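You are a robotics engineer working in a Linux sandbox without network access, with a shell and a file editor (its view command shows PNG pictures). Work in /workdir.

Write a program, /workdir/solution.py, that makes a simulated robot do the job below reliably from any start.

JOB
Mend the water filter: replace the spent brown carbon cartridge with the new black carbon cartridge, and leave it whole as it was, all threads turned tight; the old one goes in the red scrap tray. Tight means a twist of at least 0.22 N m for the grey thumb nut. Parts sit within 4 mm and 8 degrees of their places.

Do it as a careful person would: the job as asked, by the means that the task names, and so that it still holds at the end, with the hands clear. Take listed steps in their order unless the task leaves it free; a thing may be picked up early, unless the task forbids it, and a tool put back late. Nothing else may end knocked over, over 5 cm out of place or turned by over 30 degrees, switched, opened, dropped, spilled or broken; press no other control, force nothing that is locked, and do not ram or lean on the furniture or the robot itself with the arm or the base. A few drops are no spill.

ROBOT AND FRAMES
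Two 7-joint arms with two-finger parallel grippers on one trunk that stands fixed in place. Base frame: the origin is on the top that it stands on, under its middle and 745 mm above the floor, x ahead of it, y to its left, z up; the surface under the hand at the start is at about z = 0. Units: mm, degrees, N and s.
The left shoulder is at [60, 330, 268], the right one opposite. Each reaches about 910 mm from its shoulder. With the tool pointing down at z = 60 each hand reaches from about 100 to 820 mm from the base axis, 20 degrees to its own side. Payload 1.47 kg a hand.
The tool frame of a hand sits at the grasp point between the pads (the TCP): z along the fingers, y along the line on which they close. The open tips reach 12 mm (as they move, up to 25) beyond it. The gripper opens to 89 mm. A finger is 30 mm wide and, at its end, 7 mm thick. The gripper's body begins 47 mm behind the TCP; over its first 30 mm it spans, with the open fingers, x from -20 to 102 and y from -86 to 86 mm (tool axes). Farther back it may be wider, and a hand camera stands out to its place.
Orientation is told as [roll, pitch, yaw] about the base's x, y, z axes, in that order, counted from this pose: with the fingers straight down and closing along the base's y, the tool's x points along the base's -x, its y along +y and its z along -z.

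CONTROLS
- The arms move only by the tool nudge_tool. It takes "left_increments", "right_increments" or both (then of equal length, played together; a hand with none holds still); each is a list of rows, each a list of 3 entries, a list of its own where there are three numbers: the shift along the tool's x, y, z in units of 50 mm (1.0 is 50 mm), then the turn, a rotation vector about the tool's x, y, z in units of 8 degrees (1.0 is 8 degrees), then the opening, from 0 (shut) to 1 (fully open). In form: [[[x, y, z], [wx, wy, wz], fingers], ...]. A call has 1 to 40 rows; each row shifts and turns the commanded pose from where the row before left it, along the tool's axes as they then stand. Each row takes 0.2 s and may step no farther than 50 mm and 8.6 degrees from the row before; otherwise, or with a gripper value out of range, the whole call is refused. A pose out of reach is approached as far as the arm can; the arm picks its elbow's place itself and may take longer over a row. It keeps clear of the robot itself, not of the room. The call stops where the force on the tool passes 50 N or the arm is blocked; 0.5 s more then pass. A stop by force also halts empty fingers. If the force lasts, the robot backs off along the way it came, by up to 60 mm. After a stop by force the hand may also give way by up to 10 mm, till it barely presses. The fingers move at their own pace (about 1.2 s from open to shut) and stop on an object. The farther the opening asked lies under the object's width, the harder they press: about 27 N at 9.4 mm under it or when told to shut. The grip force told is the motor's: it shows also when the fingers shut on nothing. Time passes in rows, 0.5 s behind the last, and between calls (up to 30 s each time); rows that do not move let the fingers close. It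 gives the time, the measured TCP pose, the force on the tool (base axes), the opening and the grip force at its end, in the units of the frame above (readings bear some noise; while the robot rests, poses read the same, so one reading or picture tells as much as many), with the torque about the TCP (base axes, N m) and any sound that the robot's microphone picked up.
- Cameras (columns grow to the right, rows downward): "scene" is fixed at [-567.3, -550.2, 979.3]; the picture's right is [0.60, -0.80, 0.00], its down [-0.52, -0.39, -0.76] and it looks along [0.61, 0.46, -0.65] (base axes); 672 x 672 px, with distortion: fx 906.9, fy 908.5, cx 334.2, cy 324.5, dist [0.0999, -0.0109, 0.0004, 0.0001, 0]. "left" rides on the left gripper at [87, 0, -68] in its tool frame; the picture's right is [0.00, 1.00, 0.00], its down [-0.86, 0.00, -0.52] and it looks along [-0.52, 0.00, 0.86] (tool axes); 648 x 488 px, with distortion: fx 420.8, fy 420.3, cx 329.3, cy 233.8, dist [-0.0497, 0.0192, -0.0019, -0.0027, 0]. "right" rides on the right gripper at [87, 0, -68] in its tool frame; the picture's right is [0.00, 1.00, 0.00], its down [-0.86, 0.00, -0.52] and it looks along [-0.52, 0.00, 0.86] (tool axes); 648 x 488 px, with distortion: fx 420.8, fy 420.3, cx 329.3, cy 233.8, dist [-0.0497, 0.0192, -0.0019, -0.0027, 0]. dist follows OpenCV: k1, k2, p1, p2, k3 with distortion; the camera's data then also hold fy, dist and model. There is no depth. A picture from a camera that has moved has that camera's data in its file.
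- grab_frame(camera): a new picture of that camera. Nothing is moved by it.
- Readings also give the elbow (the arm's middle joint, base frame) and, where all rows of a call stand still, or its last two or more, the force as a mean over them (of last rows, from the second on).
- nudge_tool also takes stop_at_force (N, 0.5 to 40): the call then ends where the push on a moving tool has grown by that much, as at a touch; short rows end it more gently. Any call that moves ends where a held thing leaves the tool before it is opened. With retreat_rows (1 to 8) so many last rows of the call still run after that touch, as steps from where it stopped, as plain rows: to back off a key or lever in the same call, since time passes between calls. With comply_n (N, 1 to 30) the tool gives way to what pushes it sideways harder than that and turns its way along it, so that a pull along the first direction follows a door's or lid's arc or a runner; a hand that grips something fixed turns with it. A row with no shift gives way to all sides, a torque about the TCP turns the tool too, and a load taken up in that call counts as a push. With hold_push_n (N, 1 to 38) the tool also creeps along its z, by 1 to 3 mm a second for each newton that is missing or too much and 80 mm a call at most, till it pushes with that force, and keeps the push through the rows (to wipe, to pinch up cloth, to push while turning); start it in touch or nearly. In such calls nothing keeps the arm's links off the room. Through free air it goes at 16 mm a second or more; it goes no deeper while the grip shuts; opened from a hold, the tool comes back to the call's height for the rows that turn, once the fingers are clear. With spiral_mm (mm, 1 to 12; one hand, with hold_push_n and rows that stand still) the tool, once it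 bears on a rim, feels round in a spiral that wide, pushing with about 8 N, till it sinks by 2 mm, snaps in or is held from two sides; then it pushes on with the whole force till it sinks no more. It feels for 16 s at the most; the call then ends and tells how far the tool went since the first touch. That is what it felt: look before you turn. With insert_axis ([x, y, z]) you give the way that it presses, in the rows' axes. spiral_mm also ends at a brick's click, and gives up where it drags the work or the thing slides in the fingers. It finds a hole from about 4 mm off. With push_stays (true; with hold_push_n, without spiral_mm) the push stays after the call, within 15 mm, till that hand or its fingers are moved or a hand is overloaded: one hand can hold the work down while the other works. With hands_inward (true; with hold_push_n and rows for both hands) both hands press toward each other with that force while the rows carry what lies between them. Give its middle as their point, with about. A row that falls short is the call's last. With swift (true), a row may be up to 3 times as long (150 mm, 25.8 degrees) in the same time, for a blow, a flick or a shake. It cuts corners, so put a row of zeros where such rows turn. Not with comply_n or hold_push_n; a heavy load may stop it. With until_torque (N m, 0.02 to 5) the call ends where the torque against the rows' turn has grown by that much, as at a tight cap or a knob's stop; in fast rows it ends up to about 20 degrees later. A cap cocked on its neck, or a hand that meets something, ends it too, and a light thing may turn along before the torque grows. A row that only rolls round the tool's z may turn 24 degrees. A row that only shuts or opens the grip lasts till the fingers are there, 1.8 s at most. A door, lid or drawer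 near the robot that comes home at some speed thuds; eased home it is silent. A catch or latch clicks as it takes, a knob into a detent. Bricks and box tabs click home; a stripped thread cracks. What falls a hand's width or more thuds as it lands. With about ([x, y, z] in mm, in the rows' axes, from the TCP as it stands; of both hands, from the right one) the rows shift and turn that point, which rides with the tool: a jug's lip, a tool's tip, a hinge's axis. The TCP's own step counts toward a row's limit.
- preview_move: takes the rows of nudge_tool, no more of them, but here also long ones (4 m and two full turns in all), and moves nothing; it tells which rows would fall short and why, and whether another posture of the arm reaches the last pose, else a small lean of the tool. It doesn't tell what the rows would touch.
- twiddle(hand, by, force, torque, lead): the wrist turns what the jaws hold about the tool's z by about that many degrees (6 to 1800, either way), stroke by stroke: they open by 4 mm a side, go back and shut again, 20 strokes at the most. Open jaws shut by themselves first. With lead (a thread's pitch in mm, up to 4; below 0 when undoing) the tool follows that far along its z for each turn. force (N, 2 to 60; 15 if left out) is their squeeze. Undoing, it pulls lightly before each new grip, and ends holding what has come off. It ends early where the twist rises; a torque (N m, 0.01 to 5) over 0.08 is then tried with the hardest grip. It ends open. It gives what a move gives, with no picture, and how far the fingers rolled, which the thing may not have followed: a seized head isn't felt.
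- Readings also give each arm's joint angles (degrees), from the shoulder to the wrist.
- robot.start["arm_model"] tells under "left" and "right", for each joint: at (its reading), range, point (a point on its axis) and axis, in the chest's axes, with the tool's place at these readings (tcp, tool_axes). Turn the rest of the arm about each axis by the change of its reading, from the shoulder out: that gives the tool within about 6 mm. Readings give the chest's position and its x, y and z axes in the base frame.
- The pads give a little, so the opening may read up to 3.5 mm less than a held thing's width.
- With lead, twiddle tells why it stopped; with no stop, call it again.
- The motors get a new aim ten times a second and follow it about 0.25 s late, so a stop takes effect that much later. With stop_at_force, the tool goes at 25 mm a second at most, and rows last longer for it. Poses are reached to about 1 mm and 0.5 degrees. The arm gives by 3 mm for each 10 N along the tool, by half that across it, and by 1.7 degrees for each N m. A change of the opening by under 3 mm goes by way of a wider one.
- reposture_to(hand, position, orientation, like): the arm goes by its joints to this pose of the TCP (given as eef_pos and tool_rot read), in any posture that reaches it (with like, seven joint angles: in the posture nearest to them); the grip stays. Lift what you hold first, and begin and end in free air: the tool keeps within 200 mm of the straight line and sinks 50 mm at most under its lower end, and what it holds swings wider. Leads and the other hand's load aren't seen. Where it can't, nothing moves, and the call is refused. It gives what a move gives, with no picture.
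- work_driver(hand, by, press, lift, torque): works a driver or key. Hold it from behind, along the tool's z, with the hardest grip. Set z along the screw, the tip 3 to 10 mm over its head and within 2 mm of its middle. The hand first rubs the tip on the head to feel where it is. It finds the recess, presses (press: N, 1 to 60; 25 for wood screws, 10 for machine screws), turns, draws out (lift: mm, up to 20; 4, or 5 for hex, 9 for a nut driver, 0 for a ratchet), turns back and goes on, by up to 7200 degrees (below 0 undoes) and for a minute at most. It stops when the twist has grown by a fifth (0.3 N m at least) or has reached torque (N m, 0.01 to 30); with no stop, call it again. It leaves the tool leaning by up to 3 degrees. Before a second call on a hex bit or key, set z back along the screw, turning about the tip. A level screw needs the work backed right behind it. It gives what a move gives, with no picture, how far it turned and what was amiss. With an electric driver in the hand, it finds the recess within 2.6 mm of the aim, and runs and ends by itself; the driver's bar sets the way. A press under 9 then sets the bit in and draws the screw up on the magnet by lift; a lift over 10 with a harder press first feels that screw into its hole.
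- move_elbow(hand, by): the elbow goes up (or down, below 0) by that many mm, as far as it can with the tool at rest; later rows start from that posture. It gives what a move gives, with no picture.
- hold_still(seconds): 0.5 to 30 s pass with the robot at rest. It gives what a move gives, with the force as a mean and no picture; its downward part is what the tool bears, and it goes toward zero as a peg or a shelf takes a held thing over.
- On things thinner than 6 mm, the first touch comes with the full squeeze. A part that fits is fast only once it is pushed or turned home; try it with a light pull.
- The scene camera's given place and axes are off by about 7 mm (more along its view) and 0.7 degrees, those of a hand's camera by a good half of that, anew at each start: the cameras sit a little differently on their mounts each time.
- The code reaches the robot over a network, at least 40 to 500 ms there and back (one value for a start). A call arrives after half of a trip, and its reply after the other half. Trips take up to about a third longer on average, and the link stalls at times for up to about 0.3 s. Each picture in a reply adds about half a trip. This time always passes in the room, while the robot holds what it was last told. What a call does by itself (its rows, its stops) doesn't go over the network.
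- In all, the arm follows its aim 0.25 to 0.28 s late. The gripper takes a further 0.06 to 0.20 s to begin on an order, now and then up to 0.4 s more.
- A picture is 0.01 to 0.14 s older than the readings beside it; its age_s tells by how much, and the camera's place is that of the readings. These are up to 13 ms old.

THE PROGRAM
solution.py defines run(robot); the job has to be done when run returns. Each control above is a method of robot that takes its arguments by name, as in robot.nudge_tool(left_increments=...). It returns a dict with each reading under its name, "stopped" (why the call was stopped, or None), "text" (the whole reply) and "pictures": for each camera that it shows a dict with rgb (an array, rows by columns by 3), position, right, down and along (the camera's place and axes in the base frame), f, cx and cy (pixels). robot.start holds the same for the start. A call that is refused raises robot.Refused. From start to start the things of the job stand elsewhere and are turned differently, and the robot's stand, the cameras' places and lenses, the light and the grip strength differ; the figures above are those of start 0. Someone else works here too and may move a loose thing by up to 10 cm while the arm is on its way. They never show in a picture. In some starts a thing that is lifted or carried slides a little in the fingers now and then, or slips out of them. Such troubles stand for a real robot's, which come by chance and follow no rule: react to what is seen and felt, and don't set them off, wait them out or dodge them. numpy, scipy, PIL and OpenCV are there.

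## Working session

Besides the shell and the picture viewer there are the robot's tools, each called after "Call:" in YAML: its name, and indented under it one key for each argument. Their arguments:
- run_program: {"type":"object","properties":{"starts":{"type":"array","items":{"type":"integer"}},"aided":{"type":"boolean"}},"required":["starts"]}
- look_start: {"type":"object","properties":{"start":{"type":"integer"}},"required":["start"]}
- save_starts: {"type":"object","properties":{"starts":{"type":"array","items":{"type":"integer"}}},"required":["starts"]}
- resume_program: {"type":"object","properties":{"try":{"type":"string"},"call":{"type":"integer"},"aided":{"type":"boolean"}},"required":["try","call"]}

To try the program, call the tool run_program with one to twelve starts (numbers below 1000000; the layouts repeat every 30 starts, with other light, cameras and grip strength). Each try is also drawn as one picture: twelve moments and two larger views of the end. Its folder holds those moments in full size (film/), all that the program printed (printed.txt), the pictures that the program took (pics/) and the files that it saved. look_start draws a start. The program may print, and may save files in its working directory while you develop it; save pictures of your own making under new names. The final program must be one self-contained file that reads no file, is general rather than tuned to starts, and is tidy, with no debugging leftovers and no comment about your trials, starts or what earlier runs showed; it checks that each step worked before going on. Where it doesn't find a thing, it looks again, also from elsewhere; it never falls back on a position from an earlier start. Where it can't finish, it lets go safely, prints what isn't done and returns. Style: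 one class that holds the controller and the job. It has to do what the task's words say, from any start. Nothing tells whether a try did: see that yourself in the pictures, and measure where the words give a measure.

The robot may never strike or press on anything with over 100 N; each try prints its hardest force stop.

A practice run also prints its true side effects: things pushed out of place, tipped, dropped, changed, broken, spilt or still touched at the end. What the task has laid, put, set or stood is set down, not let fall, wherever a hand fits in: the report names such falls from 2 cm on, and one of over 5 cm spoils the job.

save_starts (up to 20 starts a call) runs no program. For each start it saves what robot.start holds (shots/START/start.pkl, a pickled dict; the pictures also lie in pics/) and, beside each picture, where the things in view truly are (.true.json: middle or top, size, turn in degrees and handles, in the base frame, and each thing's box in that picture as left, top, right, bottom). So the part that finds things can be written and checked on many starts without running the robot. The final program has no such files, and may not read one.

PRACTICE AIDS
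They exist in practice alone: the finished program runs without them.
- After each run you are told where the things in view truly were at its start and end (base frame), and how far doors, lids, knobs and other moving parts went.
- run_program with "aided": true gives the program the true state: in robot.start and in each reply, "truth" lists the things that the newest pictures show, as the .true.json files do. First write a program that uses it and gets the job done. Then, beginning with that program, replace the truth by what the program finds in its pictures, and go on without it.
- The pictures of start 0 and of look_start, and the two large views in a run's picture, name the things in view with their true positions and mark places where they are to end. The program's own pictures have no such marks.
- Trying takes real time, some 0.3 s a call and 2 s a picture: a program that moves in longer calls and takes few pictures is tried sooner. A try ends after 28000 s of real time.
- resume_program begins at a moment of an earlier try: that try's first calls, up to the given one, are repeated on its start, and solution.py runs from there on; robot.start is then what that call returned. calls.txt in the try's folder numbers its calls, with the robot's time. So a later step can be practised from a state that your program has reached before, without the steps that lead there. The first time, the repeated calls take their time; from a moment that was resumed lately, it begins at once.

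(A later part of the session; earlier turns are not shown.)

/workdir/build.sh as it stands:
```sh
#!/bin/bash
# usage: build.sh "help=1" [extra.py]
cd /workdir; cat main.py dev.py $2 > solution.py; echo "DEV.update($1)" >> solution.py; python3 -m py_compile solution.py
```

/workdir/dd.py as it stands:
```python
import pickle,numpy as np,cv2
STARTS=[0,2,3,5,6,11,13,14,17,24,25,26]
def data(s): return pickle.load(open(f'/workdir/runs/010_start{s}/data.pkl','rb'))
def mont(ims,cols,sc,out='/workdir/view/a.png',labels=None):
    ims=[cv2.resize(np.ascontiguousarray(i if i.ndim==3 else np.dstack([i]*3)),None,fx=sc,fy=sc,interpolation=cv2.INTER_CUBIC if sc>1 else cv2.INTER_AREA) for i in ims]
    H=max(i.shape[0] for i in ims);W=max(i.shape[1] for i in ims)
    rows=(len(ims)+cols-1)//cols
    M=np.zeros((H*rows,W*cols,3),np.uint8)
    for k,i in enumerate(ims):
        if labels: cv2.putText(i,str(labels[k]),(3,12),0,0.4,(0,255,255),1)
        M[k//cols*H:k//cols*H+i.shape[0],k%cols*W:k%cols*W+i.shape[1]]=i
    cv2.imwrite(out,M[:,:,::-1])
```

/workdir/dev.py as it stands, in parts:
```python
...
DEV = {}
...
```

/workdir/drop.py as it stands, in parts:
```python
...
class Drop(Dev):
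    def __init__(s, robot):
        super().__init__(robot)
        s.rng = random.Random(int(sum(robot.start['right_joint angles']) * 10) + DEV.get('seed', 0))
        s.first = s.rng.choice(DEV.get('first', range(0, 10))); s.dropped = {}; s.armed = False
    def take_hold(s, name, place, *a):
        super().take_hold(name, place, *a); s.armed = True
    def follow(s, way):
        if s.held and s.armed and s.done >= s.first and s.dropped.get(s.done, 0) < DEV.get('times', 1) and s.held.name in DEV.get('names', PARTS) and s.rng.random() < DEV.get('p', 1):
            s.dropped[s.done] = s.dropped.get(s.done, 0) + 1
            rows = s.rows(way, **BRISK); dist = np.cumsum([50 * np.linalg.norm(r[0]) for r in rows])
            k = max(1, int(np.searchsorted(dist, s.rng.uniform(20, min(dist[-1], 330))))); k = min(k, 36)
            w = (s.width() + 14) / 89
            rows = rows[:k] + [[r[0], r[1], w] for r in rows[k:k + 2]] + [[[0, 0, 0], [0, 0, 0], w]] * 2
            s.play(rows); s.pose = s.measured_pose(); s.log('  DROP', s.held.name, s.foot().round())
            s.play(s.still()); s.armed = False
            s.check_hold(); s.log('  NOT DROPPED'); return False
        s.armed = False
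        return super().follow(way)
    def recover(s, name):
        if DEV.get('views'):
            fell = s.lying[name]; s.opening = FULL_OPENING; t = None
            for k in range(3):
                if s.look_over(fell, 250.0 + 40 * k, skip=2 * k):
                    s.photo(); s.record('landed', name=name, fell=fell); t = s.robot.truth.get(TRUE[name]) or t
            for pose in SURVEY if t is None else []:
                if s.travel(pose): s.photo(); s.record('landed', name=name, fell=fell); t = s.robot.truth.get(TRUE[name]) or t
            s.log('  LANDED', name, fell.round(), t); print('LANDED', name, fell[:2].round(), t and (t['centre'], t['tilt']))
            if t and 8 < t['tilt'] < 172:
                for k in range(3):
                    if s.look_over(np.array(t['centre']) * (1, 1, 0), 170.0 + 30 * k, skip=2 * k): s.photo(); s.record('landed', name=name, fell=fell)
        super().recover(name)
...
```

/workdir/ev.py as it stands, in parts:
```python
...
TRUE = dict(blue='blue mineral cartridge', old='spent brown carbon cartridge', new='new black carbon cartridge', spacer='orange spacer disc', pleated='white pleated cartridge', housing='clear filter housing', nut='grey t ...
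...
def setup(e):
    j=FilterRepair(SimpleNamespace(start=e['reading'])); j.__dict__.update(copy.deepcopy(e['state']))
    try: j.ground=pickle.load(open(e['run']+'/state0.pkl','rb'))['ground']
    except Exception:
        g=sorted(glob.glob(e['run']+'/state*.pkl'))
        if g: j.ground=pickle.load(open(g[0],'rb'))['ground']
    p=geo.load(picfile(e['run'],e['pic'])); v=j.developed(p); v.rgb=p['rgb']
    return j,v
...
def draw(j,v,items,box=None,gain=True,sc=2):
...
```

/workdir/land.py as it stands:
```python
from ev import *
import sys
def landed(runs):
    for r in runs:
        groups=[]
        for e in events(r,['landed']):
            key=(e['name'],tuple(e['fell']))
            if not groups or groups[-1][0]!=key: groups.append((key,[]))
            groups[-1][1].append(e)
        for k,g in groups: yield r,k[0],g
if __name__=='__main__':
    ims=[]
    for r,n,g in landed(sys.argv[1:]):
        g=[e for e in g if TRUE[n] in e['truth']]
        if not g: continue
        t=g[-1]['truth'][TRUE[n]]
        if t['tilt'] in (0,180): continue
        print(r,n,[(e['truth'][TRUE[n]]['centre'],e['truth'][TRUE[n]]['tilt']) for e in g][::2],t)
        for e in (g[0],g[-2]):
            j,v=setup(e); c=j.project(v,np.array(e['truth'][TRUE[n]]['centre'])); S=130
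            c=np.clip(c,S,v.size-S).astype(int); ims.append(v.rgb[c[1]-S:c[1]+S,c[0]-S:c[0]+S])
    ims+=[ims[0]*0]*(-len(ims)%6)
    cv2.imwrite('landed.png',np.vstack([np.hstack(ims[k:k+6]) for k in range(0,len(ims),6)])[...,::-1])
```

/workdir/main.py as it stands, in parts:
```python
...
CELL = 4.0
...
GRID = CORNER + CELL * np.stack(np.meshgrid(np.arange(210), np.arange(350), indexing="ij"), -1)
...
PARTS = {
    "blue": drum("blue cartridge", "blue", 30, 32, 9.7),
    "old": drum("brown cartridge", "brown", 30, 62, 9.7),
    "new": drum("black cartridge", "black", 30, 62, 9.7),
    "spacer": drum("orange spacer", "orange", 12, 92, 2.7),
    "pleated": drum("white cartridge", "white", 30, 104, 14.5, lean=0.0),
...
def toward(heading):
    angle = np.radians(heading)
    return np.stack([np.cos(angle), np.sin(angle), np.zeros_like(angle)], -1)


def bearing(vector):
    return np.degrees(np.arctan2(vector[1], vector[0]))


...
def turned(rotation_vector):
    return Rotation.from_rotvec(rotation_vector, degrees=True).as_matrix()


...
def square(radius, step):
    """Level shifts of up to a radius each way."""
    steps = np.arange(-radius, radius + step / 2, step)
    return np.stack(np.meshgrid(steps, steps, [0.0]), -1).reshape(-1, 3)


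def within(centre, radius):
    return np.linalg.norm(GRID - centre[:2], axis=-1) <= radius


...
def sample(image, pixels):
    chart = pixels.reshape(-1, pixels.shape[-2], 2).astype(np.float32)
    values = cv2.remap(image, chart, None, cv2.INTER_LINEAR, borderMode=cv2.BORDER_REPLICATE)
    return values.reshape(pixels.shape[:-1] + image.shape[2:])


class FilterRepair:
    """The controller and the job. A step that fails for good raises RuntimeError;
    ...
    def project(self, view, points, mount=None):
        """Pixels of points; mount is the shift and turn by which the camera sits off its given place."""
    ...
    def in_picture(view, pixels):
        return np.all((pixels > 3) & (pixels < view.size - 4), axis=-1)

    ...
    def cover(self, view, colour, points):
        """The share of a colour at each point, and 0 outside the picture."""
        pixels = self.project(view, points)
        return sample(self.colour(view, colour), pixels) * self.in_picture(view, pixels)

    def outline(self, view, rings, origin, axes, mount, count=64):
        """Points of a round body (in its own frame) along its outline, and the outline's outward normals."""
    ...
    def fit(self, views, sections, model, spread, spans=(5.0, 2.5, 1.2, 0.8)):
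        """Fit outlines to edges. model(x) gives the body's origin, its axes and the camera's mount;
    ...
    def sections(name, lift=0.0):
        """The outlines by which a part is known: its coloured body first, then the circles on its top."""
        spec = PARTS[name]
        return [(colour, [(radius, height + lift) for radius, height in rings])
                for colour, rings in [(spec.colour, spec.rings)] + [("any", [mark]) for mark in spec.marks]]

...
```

View /workdir/landed.png

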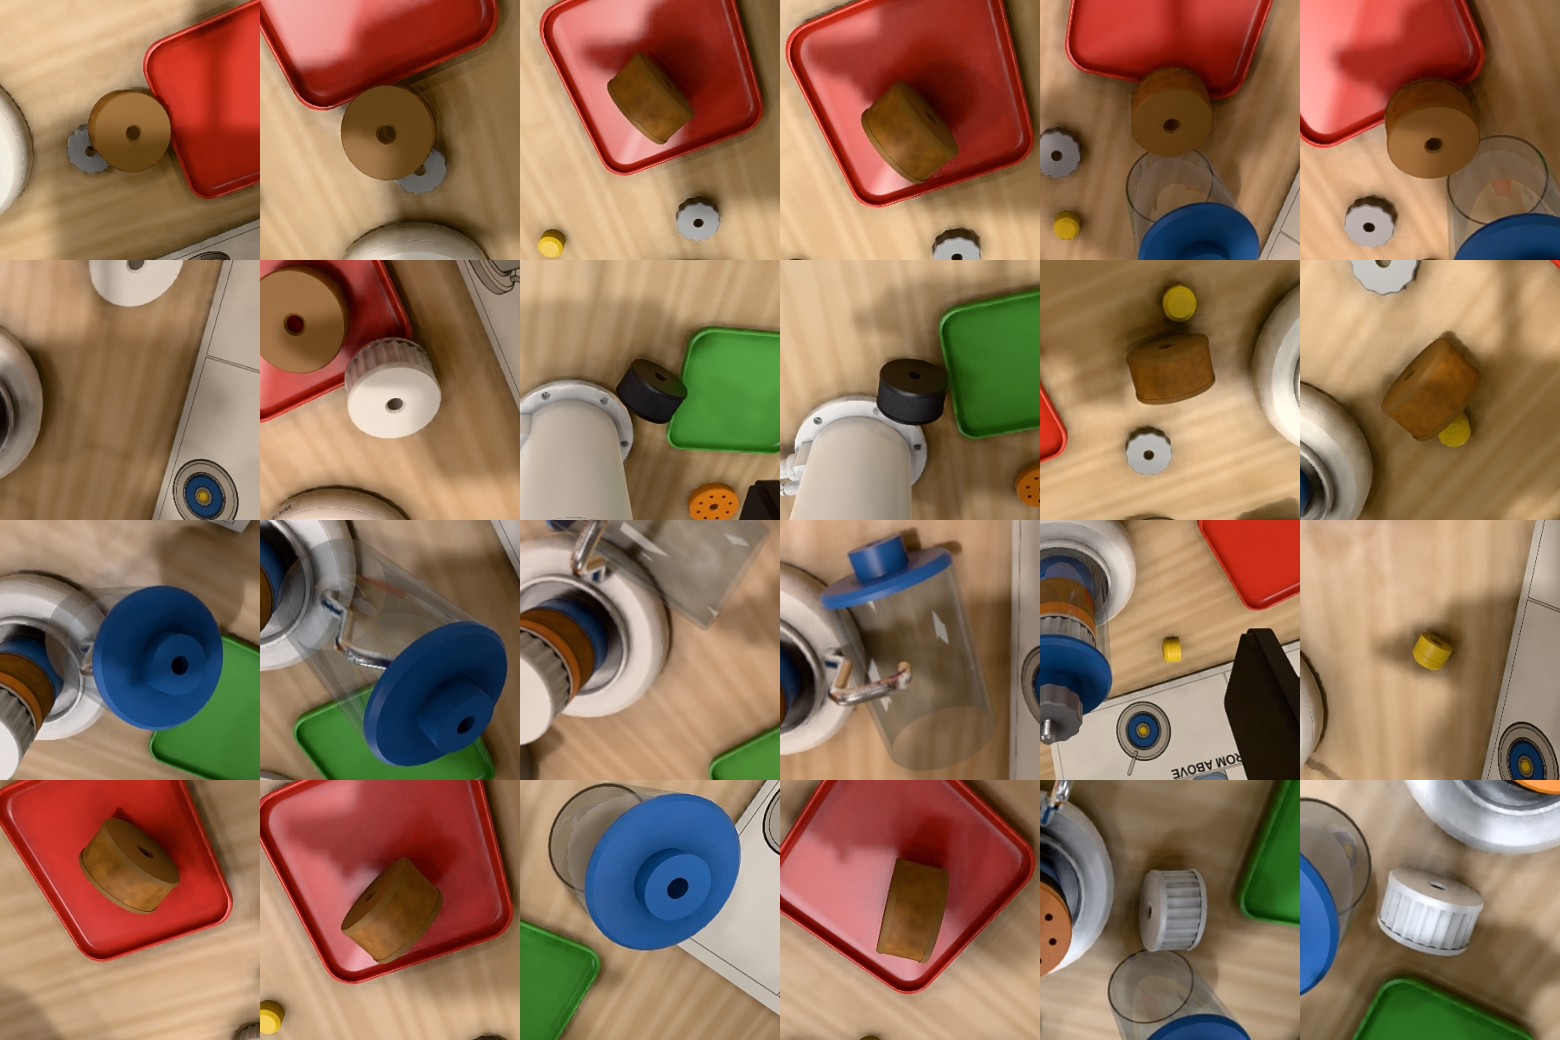

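```bash
cd /workdir && cat > anyp.py <<'E'
from ev import *
import time
def tipped(tilt, azimuth):
    return turned(tilt * toward(azimuth + 90.0))

def body_sections(name):
    spec = PARTS[name]
    if name == "housing":
        return [("blue", spec.rings), ("blue", [(15, 108.6), (15, 124)]), ("any", [(36, 0), (36, 105)])]
    if name == "cap":
        return [("yellow", [(9.5, 0), (11, 2), (11, 14), (9.5, 16)])]
    return FilterRepair.sections(name)

def clearance(spec, axes):
    """How high the middle of the part's coloured body lies over its lowest point."""
    middle = (spec.rings[0][1] + spec.rings[-1][1]) / 2
    return max(middle * axes[2, 2], (middle - spec.height) * axes[2, 2]) + spec.radius * np.hypot(*axes[:2, 2])

class J(FilterRepair):
    def likeness(self, view, sections, origin, axes, gap, shifts=np.zeros((1, 2))):
        sharp, colours = [], []
        for colour, rings in sections:
            points, normals = self.outline(view, rings, origin, axes, self.mount, 40)
            pixels = self.project(view, origin + points @ axes.T) + shifts[:, None]
            inner, outer, seen = pixels - gap * normals, pixels + gap * normals, self.in_picture(view, pixels)
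            step = np.linalg.norm(sample(view.soft, inner) - sample(view.soft, outer), axis=-1)
            sharp.append((np.tanh(step / 0.08) * seen).mean(axis=1))
            if colour != "any":
                match = self.colour(view, colour)
                colours.append(((sample(match, inner) - sample(match, outer)) * seen).mean(axis=1))
        return np.mean(sharp, axis=0), colours[0]

    def refine(self, views, name, origin, axes, spans=(4.0, 2.0, 1.2, 0.8)):
        spec = PARTS[name]
        middle = (spec.rings[0][1] + spec.rings[-1][1]) / 2
        def model(x):
            frame = axes @ turned(np.r_[x[3:], 0])
            return origin + x[:3] + middle * (axes - frame)[:, 2], frame, self.mount
        x, _ = self.fit(views, body_sections(name), model, np.array([4.0, 4, 4, 8, 8]), spans)
        return model(x)[:2]

    def find_fallen(self, view, name):
        spec = PARTS[name]; sections = body_sections(name)
        middle = (spec.rings[0][1] + spec.rings[-1][1]) / 2
        level = np.dstack([GRID, np.full(GRID.shape[:2], (middle + spec.radius) / 2)])
        chart = self.cover(view, spec.colour, level)
        blobs = np.subtract(*(cv2.GaussianBlur(chart, (0, 0), share * spec.radius / CELL) for share in (0.45, 1.2)))
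        attitudes = [tipped(tilt, azimuth) for tilt in range(0, 91, 15)
                     for azimuth in np.linspace(0, 360, 1 + int(24 * np.sin(np.radians(tilt))), endpoint=False)]
        results = []
        for _ in range(5):
            if blobs.max() < 0.1: break
            spot = level[np.unravel_index(np.argmax(blobs), blobs.shape)]
            strength = blobs.max()
            blobs[within(spot, 1.3 * spec.radius)] = 0
            ray = spot - view.place
            trials = []
            for axes in attitudes:
                centre = view.place + ray * (clearance(spec, axes) + 1 - view.place[2]) / ray[2]
                if name != "housing" and axes[:, 2] @ ray > 0:
                    axes = axes * (1, -1, -1)
                size = (centre - view.place) @ view.axes[:, 2] / view.focal[0]
                shifts = square(0.4 * spec.radius, 0.08 * spec.radius)[:, :2] / size
                merit = np.add(*self.likeness(view, sections, centre - middle * axes[:, 2], axes, max(0.07 * spec.radius / size, 1.5), shifts))
                shift = view.axes[:, :2] @ shifts[np.argmax(merit)] * size
                shift -= ray * shift[2] / ray[2]
                trials.append((merit.max(), centre + shift - middle * axes[:, 2], axes))
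            trials.sort(key=lambda t: -t[0])
            for m, origin, axes in trials[:5]:
                origin, axes = self.refine([view], name, origin, axes)
                sharp, colour = self.likeness(view, sections, origin, axes, 1.5)
                results.append((sharp[0] + colour[0], sharp[0], colour[0], m, strength, origin, axes))
        results.sort(key=lambda t: -t[0])
        return results

def test(e, n, show=None):
    j, v = setup(e); j.__class__ = J
    t = e['truth'][TRUE[n]]; c = np.array(t['centre']); t0 = time.time()
    res = j.find_fallen(v, n)
    ok = [np.linalg.norm(r[5] + r[6][:, 2] * PARTS[n].height / 2 - c) < 15 for r in res]
    px = j.project(v, c); inside = bool(np.all((px > 40) & (px < v.size - 40)))
    def f(r):
        tilt = np.degrees(np.arccos(abs(r[6][2, 2])))
        return '%.2f(%.2f %.2f) b%.2f d%s tilt %.0f/%d az %.0f' % (r[0], r[1], r[2], r[4], (r[5] + r[6][:, 2] * PARTS[n].height / 2 - c).round().astype(int), tilt, min(t['tilt'], 180 - t['tilt']), bearing(r[6][:, 2] * np.sign(r[6][2, 2])))
    good = next((r for r, o in zip(res, ok) if o), None); bad = next((r for r, o in zip(res, ok) if not o), None)
    print(e['run'][5:], n, e['pic'], '' if inside else 'EDGE', f(good) if good else 'MISS', '| false', '%.2f(%.2f %.2f)' % bad[:3] if bad else '-', '!!!' if bad and (not good or bad[0] > good[0]) else '', '%.1fs' % (time.time() - t0))
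    if show is not None and res:
        r = res[0]; show.append(draw(j, v, [(rings, r[5], r[6], (0, 255, 0)) for _, rings in body_sections(n)], box=(200, 200), sc=1))
if __name__ == '__main__':
    from land import landed
    show = []
    for r, n, g in landed(sys.argv[1:]):
        for e in g:
            if TRUE[n] in e['truth']: test(e, n, show)
    show += [show[0] * 0] * (-len(show) % 10)
    cv2.imwrite('any.png', np.vstack([np.hstack(show[k:k + 10]) for k in range(0, len(show), 10)])[..., ::-1])
E
export OMP_NUM_THREADS=1; python3 anyp.py runs/022_start{1,11,14,17,2} > a1.txt & (sleep 1; python3 anyp.py runs/022_start{24,26,3,30,38,5,6} > a2.txt); wait; cat a1.txt a2.txt | tr -s ' '
```

```text
022_start1 old 213 MISS | false 1.24(0.85 0.39) !!! 1.9s
022_start1 old 217 1.35(0.96 0.39) b0.51 d[0 0 0] tilt 19/20 az 116 | false 1.16(0.91 0.24) 1.8s
022_start1 old 221 MISS | false 1.23(0.92 0.31) !!! 1.8s
022_start1 old 225 1.39(0.96 0.43) b0.51 d[-2 -2 -3] tilt 20/20 az 97 | false 1.14(0.82 0.32) 2.0s
022_start1 old 229 1.39(0.98 0.41) b0.51 d[-1 -2 -2] tilt 20/20 az 92 | false 1.16(0.81 0.34) 2.2s
022_start1 old 233 1.41(0.95 0.46) b0.52 d[ 0 -1 -1] tilt 20/20 az 98 | false 1.15(0.83 0.32) 2.0s
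022_start1 old 267 1.75(0.87 0.87) b0.56 d[ 0 -2 -4] tilt 90/90 az -158 | false 1.16(0.83 0.33) 1.7s
022_start1 old 271 1.92(0.99 0.93) b0.52 d[ 0 0 -1] tilt 89/90 az 22 | false 1.28(0.92 0.36) 1.8s
022_start1 old 275 MISS | false 1.37(0.84 0.53) !!! 2.0s
022_start1 old 279 1.84(0.89 0.95) b0.45 d[ 0 -1 -1] tilt 90/90 az 22 | false 1.11(0.81 0.30) 1.8s
022_start1 old 283 1.75(0.91 0.84) b0.53 d[ 0 -2 -2] tilt 90/90 az 22 | false 1.17(0.83 0.34) 1.7s
022_start1 old 287 1.79(0.88 0.91) b0.59 d[-1 -1 -3] tilt 90/90 az 22 | false 1.22(0.84 0.38) 1.9s
022_start11 old 219 1.48(0.90 0.58) b0.48 d[ 0 0 -4] tilt 19/19 az -100 | false 1.20(0.86 0.33) 2.2s
022_start11 old 224 1.45(0.88 0.56) b0.50 d[ 1 0 -3] tilt 19/19 az -97 | false 1.14(0.89 0.25) 1.8s
022_start11 old 228 EDGE 1.29(0.79 0.50) b0.58 d[ 1 0 -3] tilt 20/19 az -99 | false 1.17(0.89 0.28) 1.8s
022_start11 old 233 1.53(0.96 0.58) b0.49 d[ 0 0 -2] tilt 20/19 az -95 | false 1.15(0.84 0.31) 1.8s
022_start11 old 237 1.51(0.93 0.58) b0.48 d[ 0 0 -2] tilt 20/19 az -94 | false 1.12(0.80 0.32) 1.7s
022_start11 old 241 1.60(0.94 0.66) b0.48 d[ 0 -1 -5] tilt 18/19 az -101 | false 1.19(0.85 0.34) 1.7s
022_start14 housing 141 MISS | false 1.13(0.66 0.47) !!! 1.9s
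022_start14 housing 145 1.27(0.74 0.54) b0.52 d[ 3 -6 -6] tilt 6/0 az 113 | false 1.24(0.74 0.50) 1.9s
022_start14 housing 149 1.42(0.88 0.54) b0.53 d[ 5 -2 2] tilt 6/0 az 161 | false 1.27(0.69 0.59) 1.9s
022_start14 spacer 305 1.67(0.99 0.68) b0.59 d[ 1 -1 -2] tilt 1/0 az -112 | false 0.90(0.79 0.11) 1.0s
022_start14 spacer 309 1.67(0.99 0.67) b0.59 d[ 2 -2 -5] tilt 2/0 az -160 | false 0.94(0.87 0.08) 1.0s
022_start14 spacer 313 1.70(0.99 0.71) b0.59 d[ 3 -2 -6] tilt 3/0 az -169 | false 1.40(0.94 0.46) 1.0s
022_start14 spacer 426 1.65(0.99 0.66) b0.54 d[ 0 -1 -3] tilt 1/0 az -89 | false 0.57(0.53 0.04) 0.7s
022_start14 spacer 430 1.70(0.98 0.72) b0.57 d[ 1 -1 -5] tilt 1/0 az -30 | false - 0.3s
022_start14 spacer 434 MISS | false 1.06(0.73 0.34) !!! 1.4s
022_start14 pleated 491 EDGE MISS | false 1.17(0.84 0.33) !!! 1.8s
022_start14 pleated 495 1.82(0.99 0.83) b0.54 d[ 1 1 -2] tilt 19/21 az -103 | false 1.02(0.82 0.20) 1.8s
022_start14 pleated 499 EDGE MISS | false 1.26(0.89 0.37) !!! 1.7s
022_start14 pleated 503 1.51(0.98 0.53) b0.52 d[-1 0 -3] tilt 21/21 az -94 | false 1.10(0.75 0.35) 1.6s
022_start14 pleated 507 1.46(0.97 0.49) b0.56 d[ 0 0 -2] tilt 21/21 az -93 | false 1.07(0.82 0.25) 1.7s
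022_start14 pleated 511 1.59(0.97 0.62) b0.52 d[ 1 0 -5] tilt 18/21 az -103 | false 1.06(0.83 0.23) 1.6s
022_start17 new 246 1.83(0.98 0.86) b0.54 d[ 2 -2 -4] tilt 90/90 az 72 | false 1.21(0.85 0.37) 1.5s
022_start17 new 250 1.59(0.96 0.63) b0.53 d[ 3 -2 -6] tilt 90/90 az 72 | false 1.40(0.84 0.55) 1.6s
022_start17 new 254 1.61(0.96 0.65) b0.51 d[ 0 -3 -7] tilt 90/90 az -108 | false 1.24(0.89 0.36) 1.5s
022_start17 new 258 1.64(0.95 0.69) b0.51 d[-1 -2 -4] tilt 90/90 az -108 | false 1.16(0.84 0.33) 1.6s
022_start17 new 262 1.63(0.94 0.69) b0.54 d[ 0 -3 -5] tilt 90/90 az 72 | false 1.19(0.86 0.33) 1.5s
022_start17 new 266 1.72(1.00 0.72) b0.50 d[-5 -1 -9] tilt 88/90 az -108 | false 1.15(0.92 0.23) 1.6s
022_start2 old 213 1.43(0.87 0.56) b0.50 d[-1 0 -4] tilt 90/90 az -10 | false 1.14(0.84 0.30) 1.6s
022_start2 old 217 1.29(0.84 0.45) b0.48 d[-1 -1 -5] tilt 90/90 az -10 | false 1.16(0.89 0.27) 1.6s
022_start2 old 221 MISS | false 1.31(0.95 0.36) !!! 1.6s
022_start2 old 225 1.20(0.91 0.29) b0.44 d[-1 3 4] tilt 89/90 az -9 | false 1.20(0.85 0.35) 1.8s
022_start2 old 229 1.30(0.84 0.45) b0.44 d[ 0 0 -2] tilt 90/90 az -10 | false 1.18(0.76 0.42) 1.8s
022_start2 old 233 0.80(0.59 0.20) b0.49 d[7 2 1] tilt 29/90 az 169 | false 1.18(0.85 0.32) !!! 1.7s
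022_start24 housing 150 1.37(0.77 0.60) b0.55 d[-1 -4 -1] tilt 29/32 az -37 | false 1.59(0.61 0.98) !!! 1.7s
022_start24 housing 154 1.42(0.80 0.62) b0.60 d[-1 -3 0] tilt 30/32 az -38 | false 1.36(0.58 0.77) 0.7s
022_start24 housing 158 1.33(0.74 0.58) b0.61 d[-1 -2 1] tilt 30/32 az -40 | false 0.97(0.68 0.30) 0.7s
022_start24 housing 163 0.99(0.68 0.31) b0.58 d[ 1 -5 -4] tilt 30/32 az -40 | false 0.82(0.47 0.35) 1.5s
022_start24 housing 167 1.22(0.68 0.54) b0.59 d[ 1 -1 -1] tilt 30/32 az -47 | false 0.69(0.59 0.10) 1.6s
022_start24 housing 171 1.12(0.72 0.41) b0.60 d[-1 -5 -3] tilt 29/32 az -37 | false 0.79(0.50 0.28) 1.6s
022_start26 housing 148 EDGE MISS | false 0.72(0.49 0.23) !!! 0.4s
022_start26 housing 152 EDGE MISS | false - 0.0s
022_start26 housing 156 EDGE MISS | false 0.78(0.63 0.15) !!! 0.5s
022_start26 housing 160 0.80(0.66 0.15) b0.23 d[ 6 1 -3] tilt 87/90 az -67 | false 1.12(0.51 0.61) !!! 1.3s
022_start26 housing 164 0.72(0.61 0.11) b0.26 d[8 1 2] tilt 88/90 az -64 | false 0.97(0.47 0.51) !!! 1.5s
022_start26 housing 168 0.82(0.67 0.15) b0.25 d[ 6 3 -1] tilt 89/90 az -65 | false 1.23(0.55 0.68) !!! 1.1s
022_start3 cap 59 1.68(0.99 0.70) b0.53 d[-4 3 3] tilt 88/90 az 61 | false 1.62(0.99 0.63) 0.8s
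022_start3 cap 64 EDGE MISS | false 0.83(0.55 0.28) !!! 1.0s
022_start3 cap 69 1.80(0.98 0.82) b0.53 d[-1 2 -1] tilt 23/90 az -140 | false 1.76(0.99 0.77) 0.9s
022_start3 cap 73 1.68(0.99 0.69) b0.59 d[-2 2 7] tilt 87/90 az 62 | false 1.03(0.82 0.21) 0.9s
022_start3 cap 77 1.48(0.96 0.52) b0.58 d[ 1 -1 -3] tilt 57/90 az -28 | false 0.86(0.69 0.17) 0.9s
022_start3 cap 81 1.73(0.99 0.73) b0.59 d[ 2 0 -5] tilt 83/90 az 62 | false 1.59(0.94 0.65) 0.8s
022_start30 spacer 193 1.67(0.98 0.70) b0.45 d[ 0 -1 -1] tilt 2/0 az -149 | false 0.72(0.67 0.05) 0.7s
022_start30 spacer 197 EDGE MISS | false 0.80(0.78 0.02) !!! 0.8s
022_start30 spacer 201 1.73(0.97 0.76) b0.48 d[-1 -1 -2] tilt 1/0 az -168 | false 1.01(0.89 0.13) 1.6s
022_start30 spacer 224 1.81(0.98 0.83) b0.55 d[ 0 0 -2] tilt 3/0 az -101 | false 0.75(0.68 0.07) 0.7s
022_start30 spacer 228 1.83(0.96 0.86) b0.54 d[-1 0 -2] tilt 12/0 az 145 | false - 0.4s
022_start30 spacer 232 1.85(0.97 0.87) b0.58 d[-1 0 2] tilt 19/0 az -167 | false 0.98(0.85 0.12) 1.6s
022_start30 old 303 1.66(0.91 0.75) b0.54 d[-1 1 -3] tilt 90/90 az 115 | false 1.19(0.88 0.31) 1.7s
022_start30 old 307 EDGE MISS | false 1.23(0.91 0.31) !!! 1.7s
022_start30 old 311 EDGE MISS | false 1.48(0.92 0.56) !!! 1.8s
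022_start30 old 315 1.74(0.88 0.87) b0.59 d[ 0 -1 -2] tilt 90/90 az -65 | false 1.27(0.91 0.36) 1.7s
022_start30 old 319 1.71(0.88 0.82) b0.57 d[ 0 -1 -2] tilt 90/90 az -65 | false 1.19(0.83 0.36) 1.7s
022_start30 old 323 1.63(0.92 0.72) b0.57 d[ 2 -1 10] tilt 88/90 az 115 | false 1.29(0.87 0.42) 1.7s
022_start30 old 356 EDGE MISS | false 1.20(0.88 0.32) !!! 1.7s
022_start30 old 360 EDGE MISS | false 1.18(0.84 0.34) !!! 1.7s
022_start30 old 364 EDGE MISS | false 1.34(0.93 0.41) !!! 1.7s
022_start30 old 369 1.62(0.93 0.69) b0.58 d[ 2 0 10] tilt 88/90 az 114 | false 1.44(0.90 0.54) 1.7s
022_start30 old 373 1.67(0.96 0.72) b0.55 d[0 0 3] tilt 89/90 az -65 | false 1.17(0.82 0.35) 1.8s
022_start30 old 378 1.69(0.85 0.83) b0.59 d[ 0 -1 -3] tilt 90/90 az 115 | false 1.15(0.93 0.22) 1.7s
022_start38 pleated 314 1.38(0.89 0.49) b0.52 d[-1 0 -1] tilt 90/90 az -78 | false 1.20(0.87 0.33) 1.8s
022_start38 pleated 318 1.41(0.91 0.49) b0.54 d[-1 -1 -1] tilt 89/90 az -78 | false 1.29(0.88 0.41) 1.7s
022_start38 pleated 322 1.44(0.92 0.52) b0.55 d[ 0 0 -1] tilt 89/90 az -77 | false 1.34(0.75 0.59) 1.7s
022_start38 pleated 326 1.43(0.86 0.57) b0.50 d[-1 0 -1] tilt 90/90 az -77 | false 1.17(0.80 0.37) 1.6s
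022_start38 pleated 330 1.54(0.84 0.70) b0.51 d[ 0 -1 -2] tilt 88/90 az -77 | false 1.09(0.78 0.30) 1.6s
022_start38 pleated 334 1.51(0.98 0.53) b0.36 d[0 0 1] tilt 89/90 az -77 | false 1.14(0.80 0.34) 1.6s
022_start5 spacer 199 1.55(0.97 0.58) b0.37 d[-1 -1 -4] tilt 1/0 az 92 | false 0.89(0.82 0.07) 1.6s
022_start5 spacer 203 EDGE 1.03(0.71 0.32) b0.25 d[-1 0 -4] tilt 5/0 az 134 | false 0.99(0.92 0.08) 1.5s
022_start5 spacer 207 1.60(0.97 0.63) b0.39 d[-4 -1 -7] tilt 3/0 az 28 | false 0.89(0.79 0.10) 1.5s
022_start6 new 237 1.56(0.99 0.57) b0.60 d[-1 -1 -4] tilt 0/0 az 141 | false 1.14(0.83 0.31) 1.6s
022_start6 new 241 1.60(0.99 0.61) b0.61 d[ 0 -1 -4] tilt 1/0 az 119 | false 1.22(0.87 0.35) 1.6s
022_start6 new 245 1.60(0.99 0.61) b0.60 d[-1 0 -4] tilt 1/0 az 89 | false 1.43(0.82 0.60) 1.6s
```

```bash
cd /workdir && cat > t13.py <<'E'
from anyp import *
from land import landed
want=[('1',213),('1',221),('1',275),('14',141),('14',434),('2',221),('2',233),('24',150),('26',168),('3',69),('3',59),('30',311)]
ims=[]
for s,p in want:
    for r,n,g in landed(['runs/022_start'+s]):
        for e in g:
            if e['pic']==p:
                j,v=setup(e); j.__class__=J; res=j.find_fallen(v,n); r0=res[0]
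                im=draw(j,v,[(rings,r0[5],r0[6],(0,255,0)) for _,rings in body_sections(n)],sc=1)
                cv2.circle(im,tuple(j.project(v,np.array(e['truth'][TRUE[n]]['centre'])).astype(int)),5,(255,0,255),-1)
                ims.append(cv2.resize(im,(432,325),interpolation=cv2.INTER_AREA))
cv2.imwrite('any.png',np.vstack([np.hstack(ims[k:k+4]) for k in (0,4,8)])[...,::-1])
E
python3 t13.py
```

```text
(no output)
```

View /workdir/any.png

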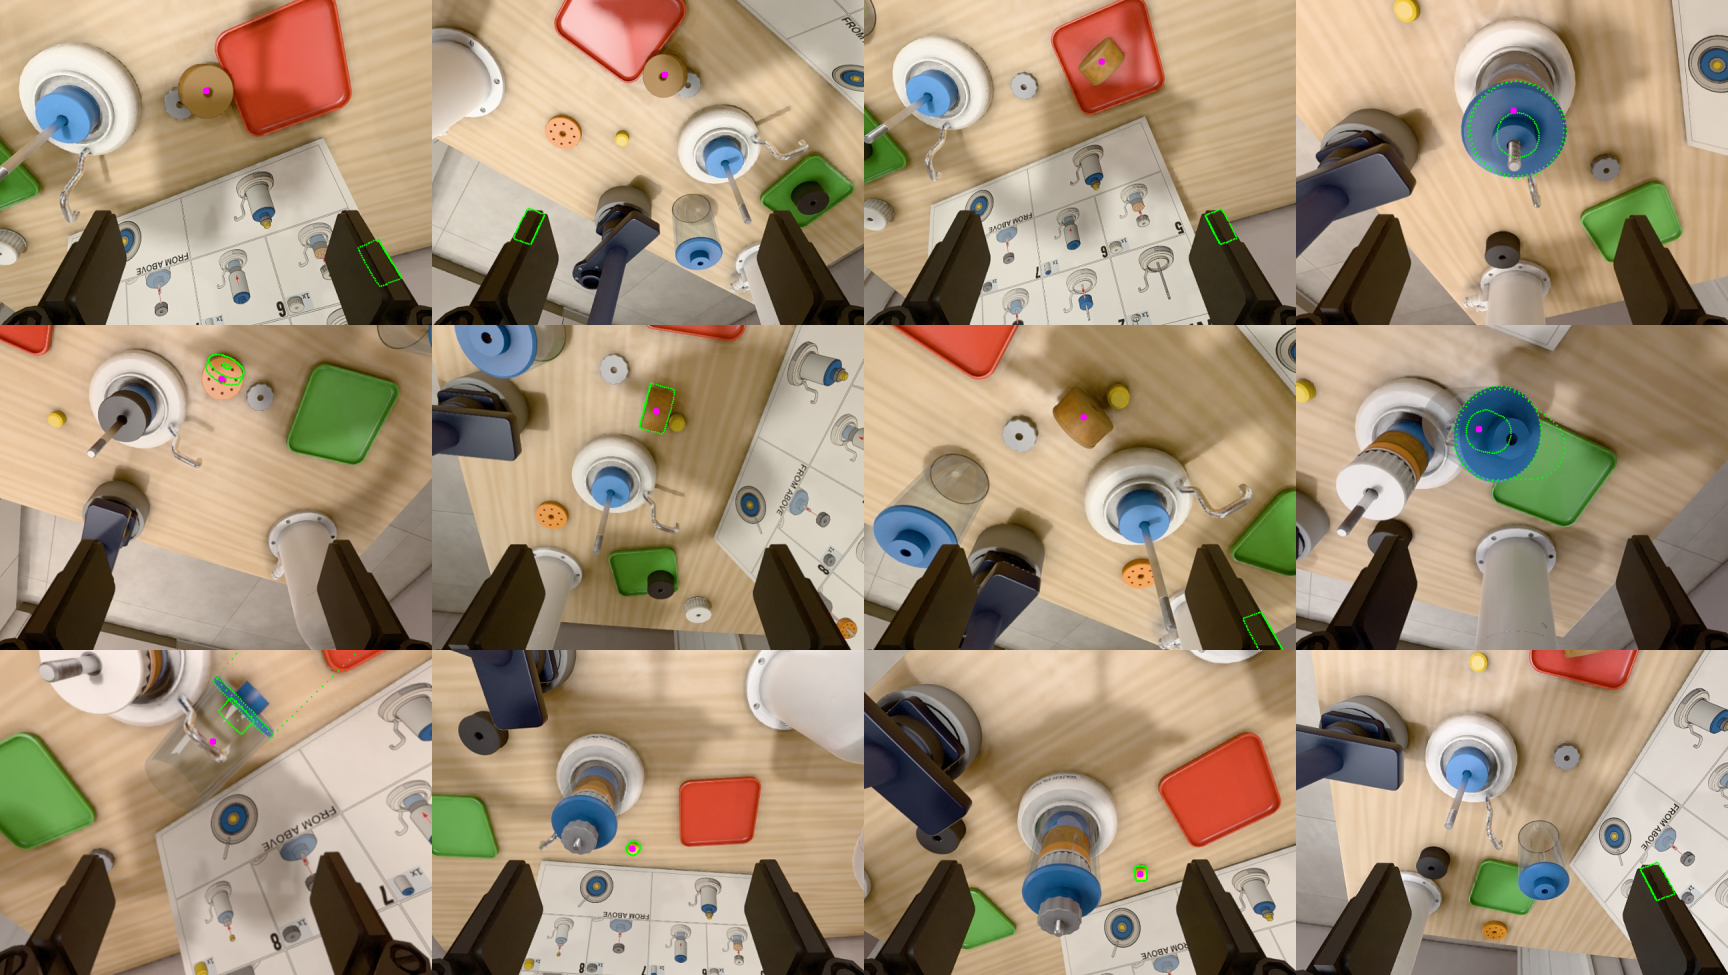

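```bash
cd /workdir && sed -i 's/if t and 8 < t\[.tilt.\] < 172:/if t:/; s/170.0 + 30 \* k, skip=2 \* k/140.0 + 10 * k, skip=3 * (k > 0)/' drop.py && ./build.sh "views=1, times=4, names=['cap','nut'], first=[0], until=2" drop.py; ./build.sh "views=1, times=4, names=['nut'], first=[0], until=2" drop.py;  python3 - <<'E'
s=open('/workdir/drop.py').read()
s=s.replace("s.held.name in DEV.get('names', PARTS)","s.held.name in s.names").replace("s.armed = False\n    def take","s.armed = False\n        s.names = s.rng.choice(DEV['kinds']) if 'kinds' in DEV else DEV.get('names', PARTS)\n    def take")
open('/workdir/drop.py','w').write(s)
E
./build.sh "views=1, times=3, kinds=[['cap'],['cap'],['nut']], first=[0], until=2" drop.py
```

```text
(no output)
```

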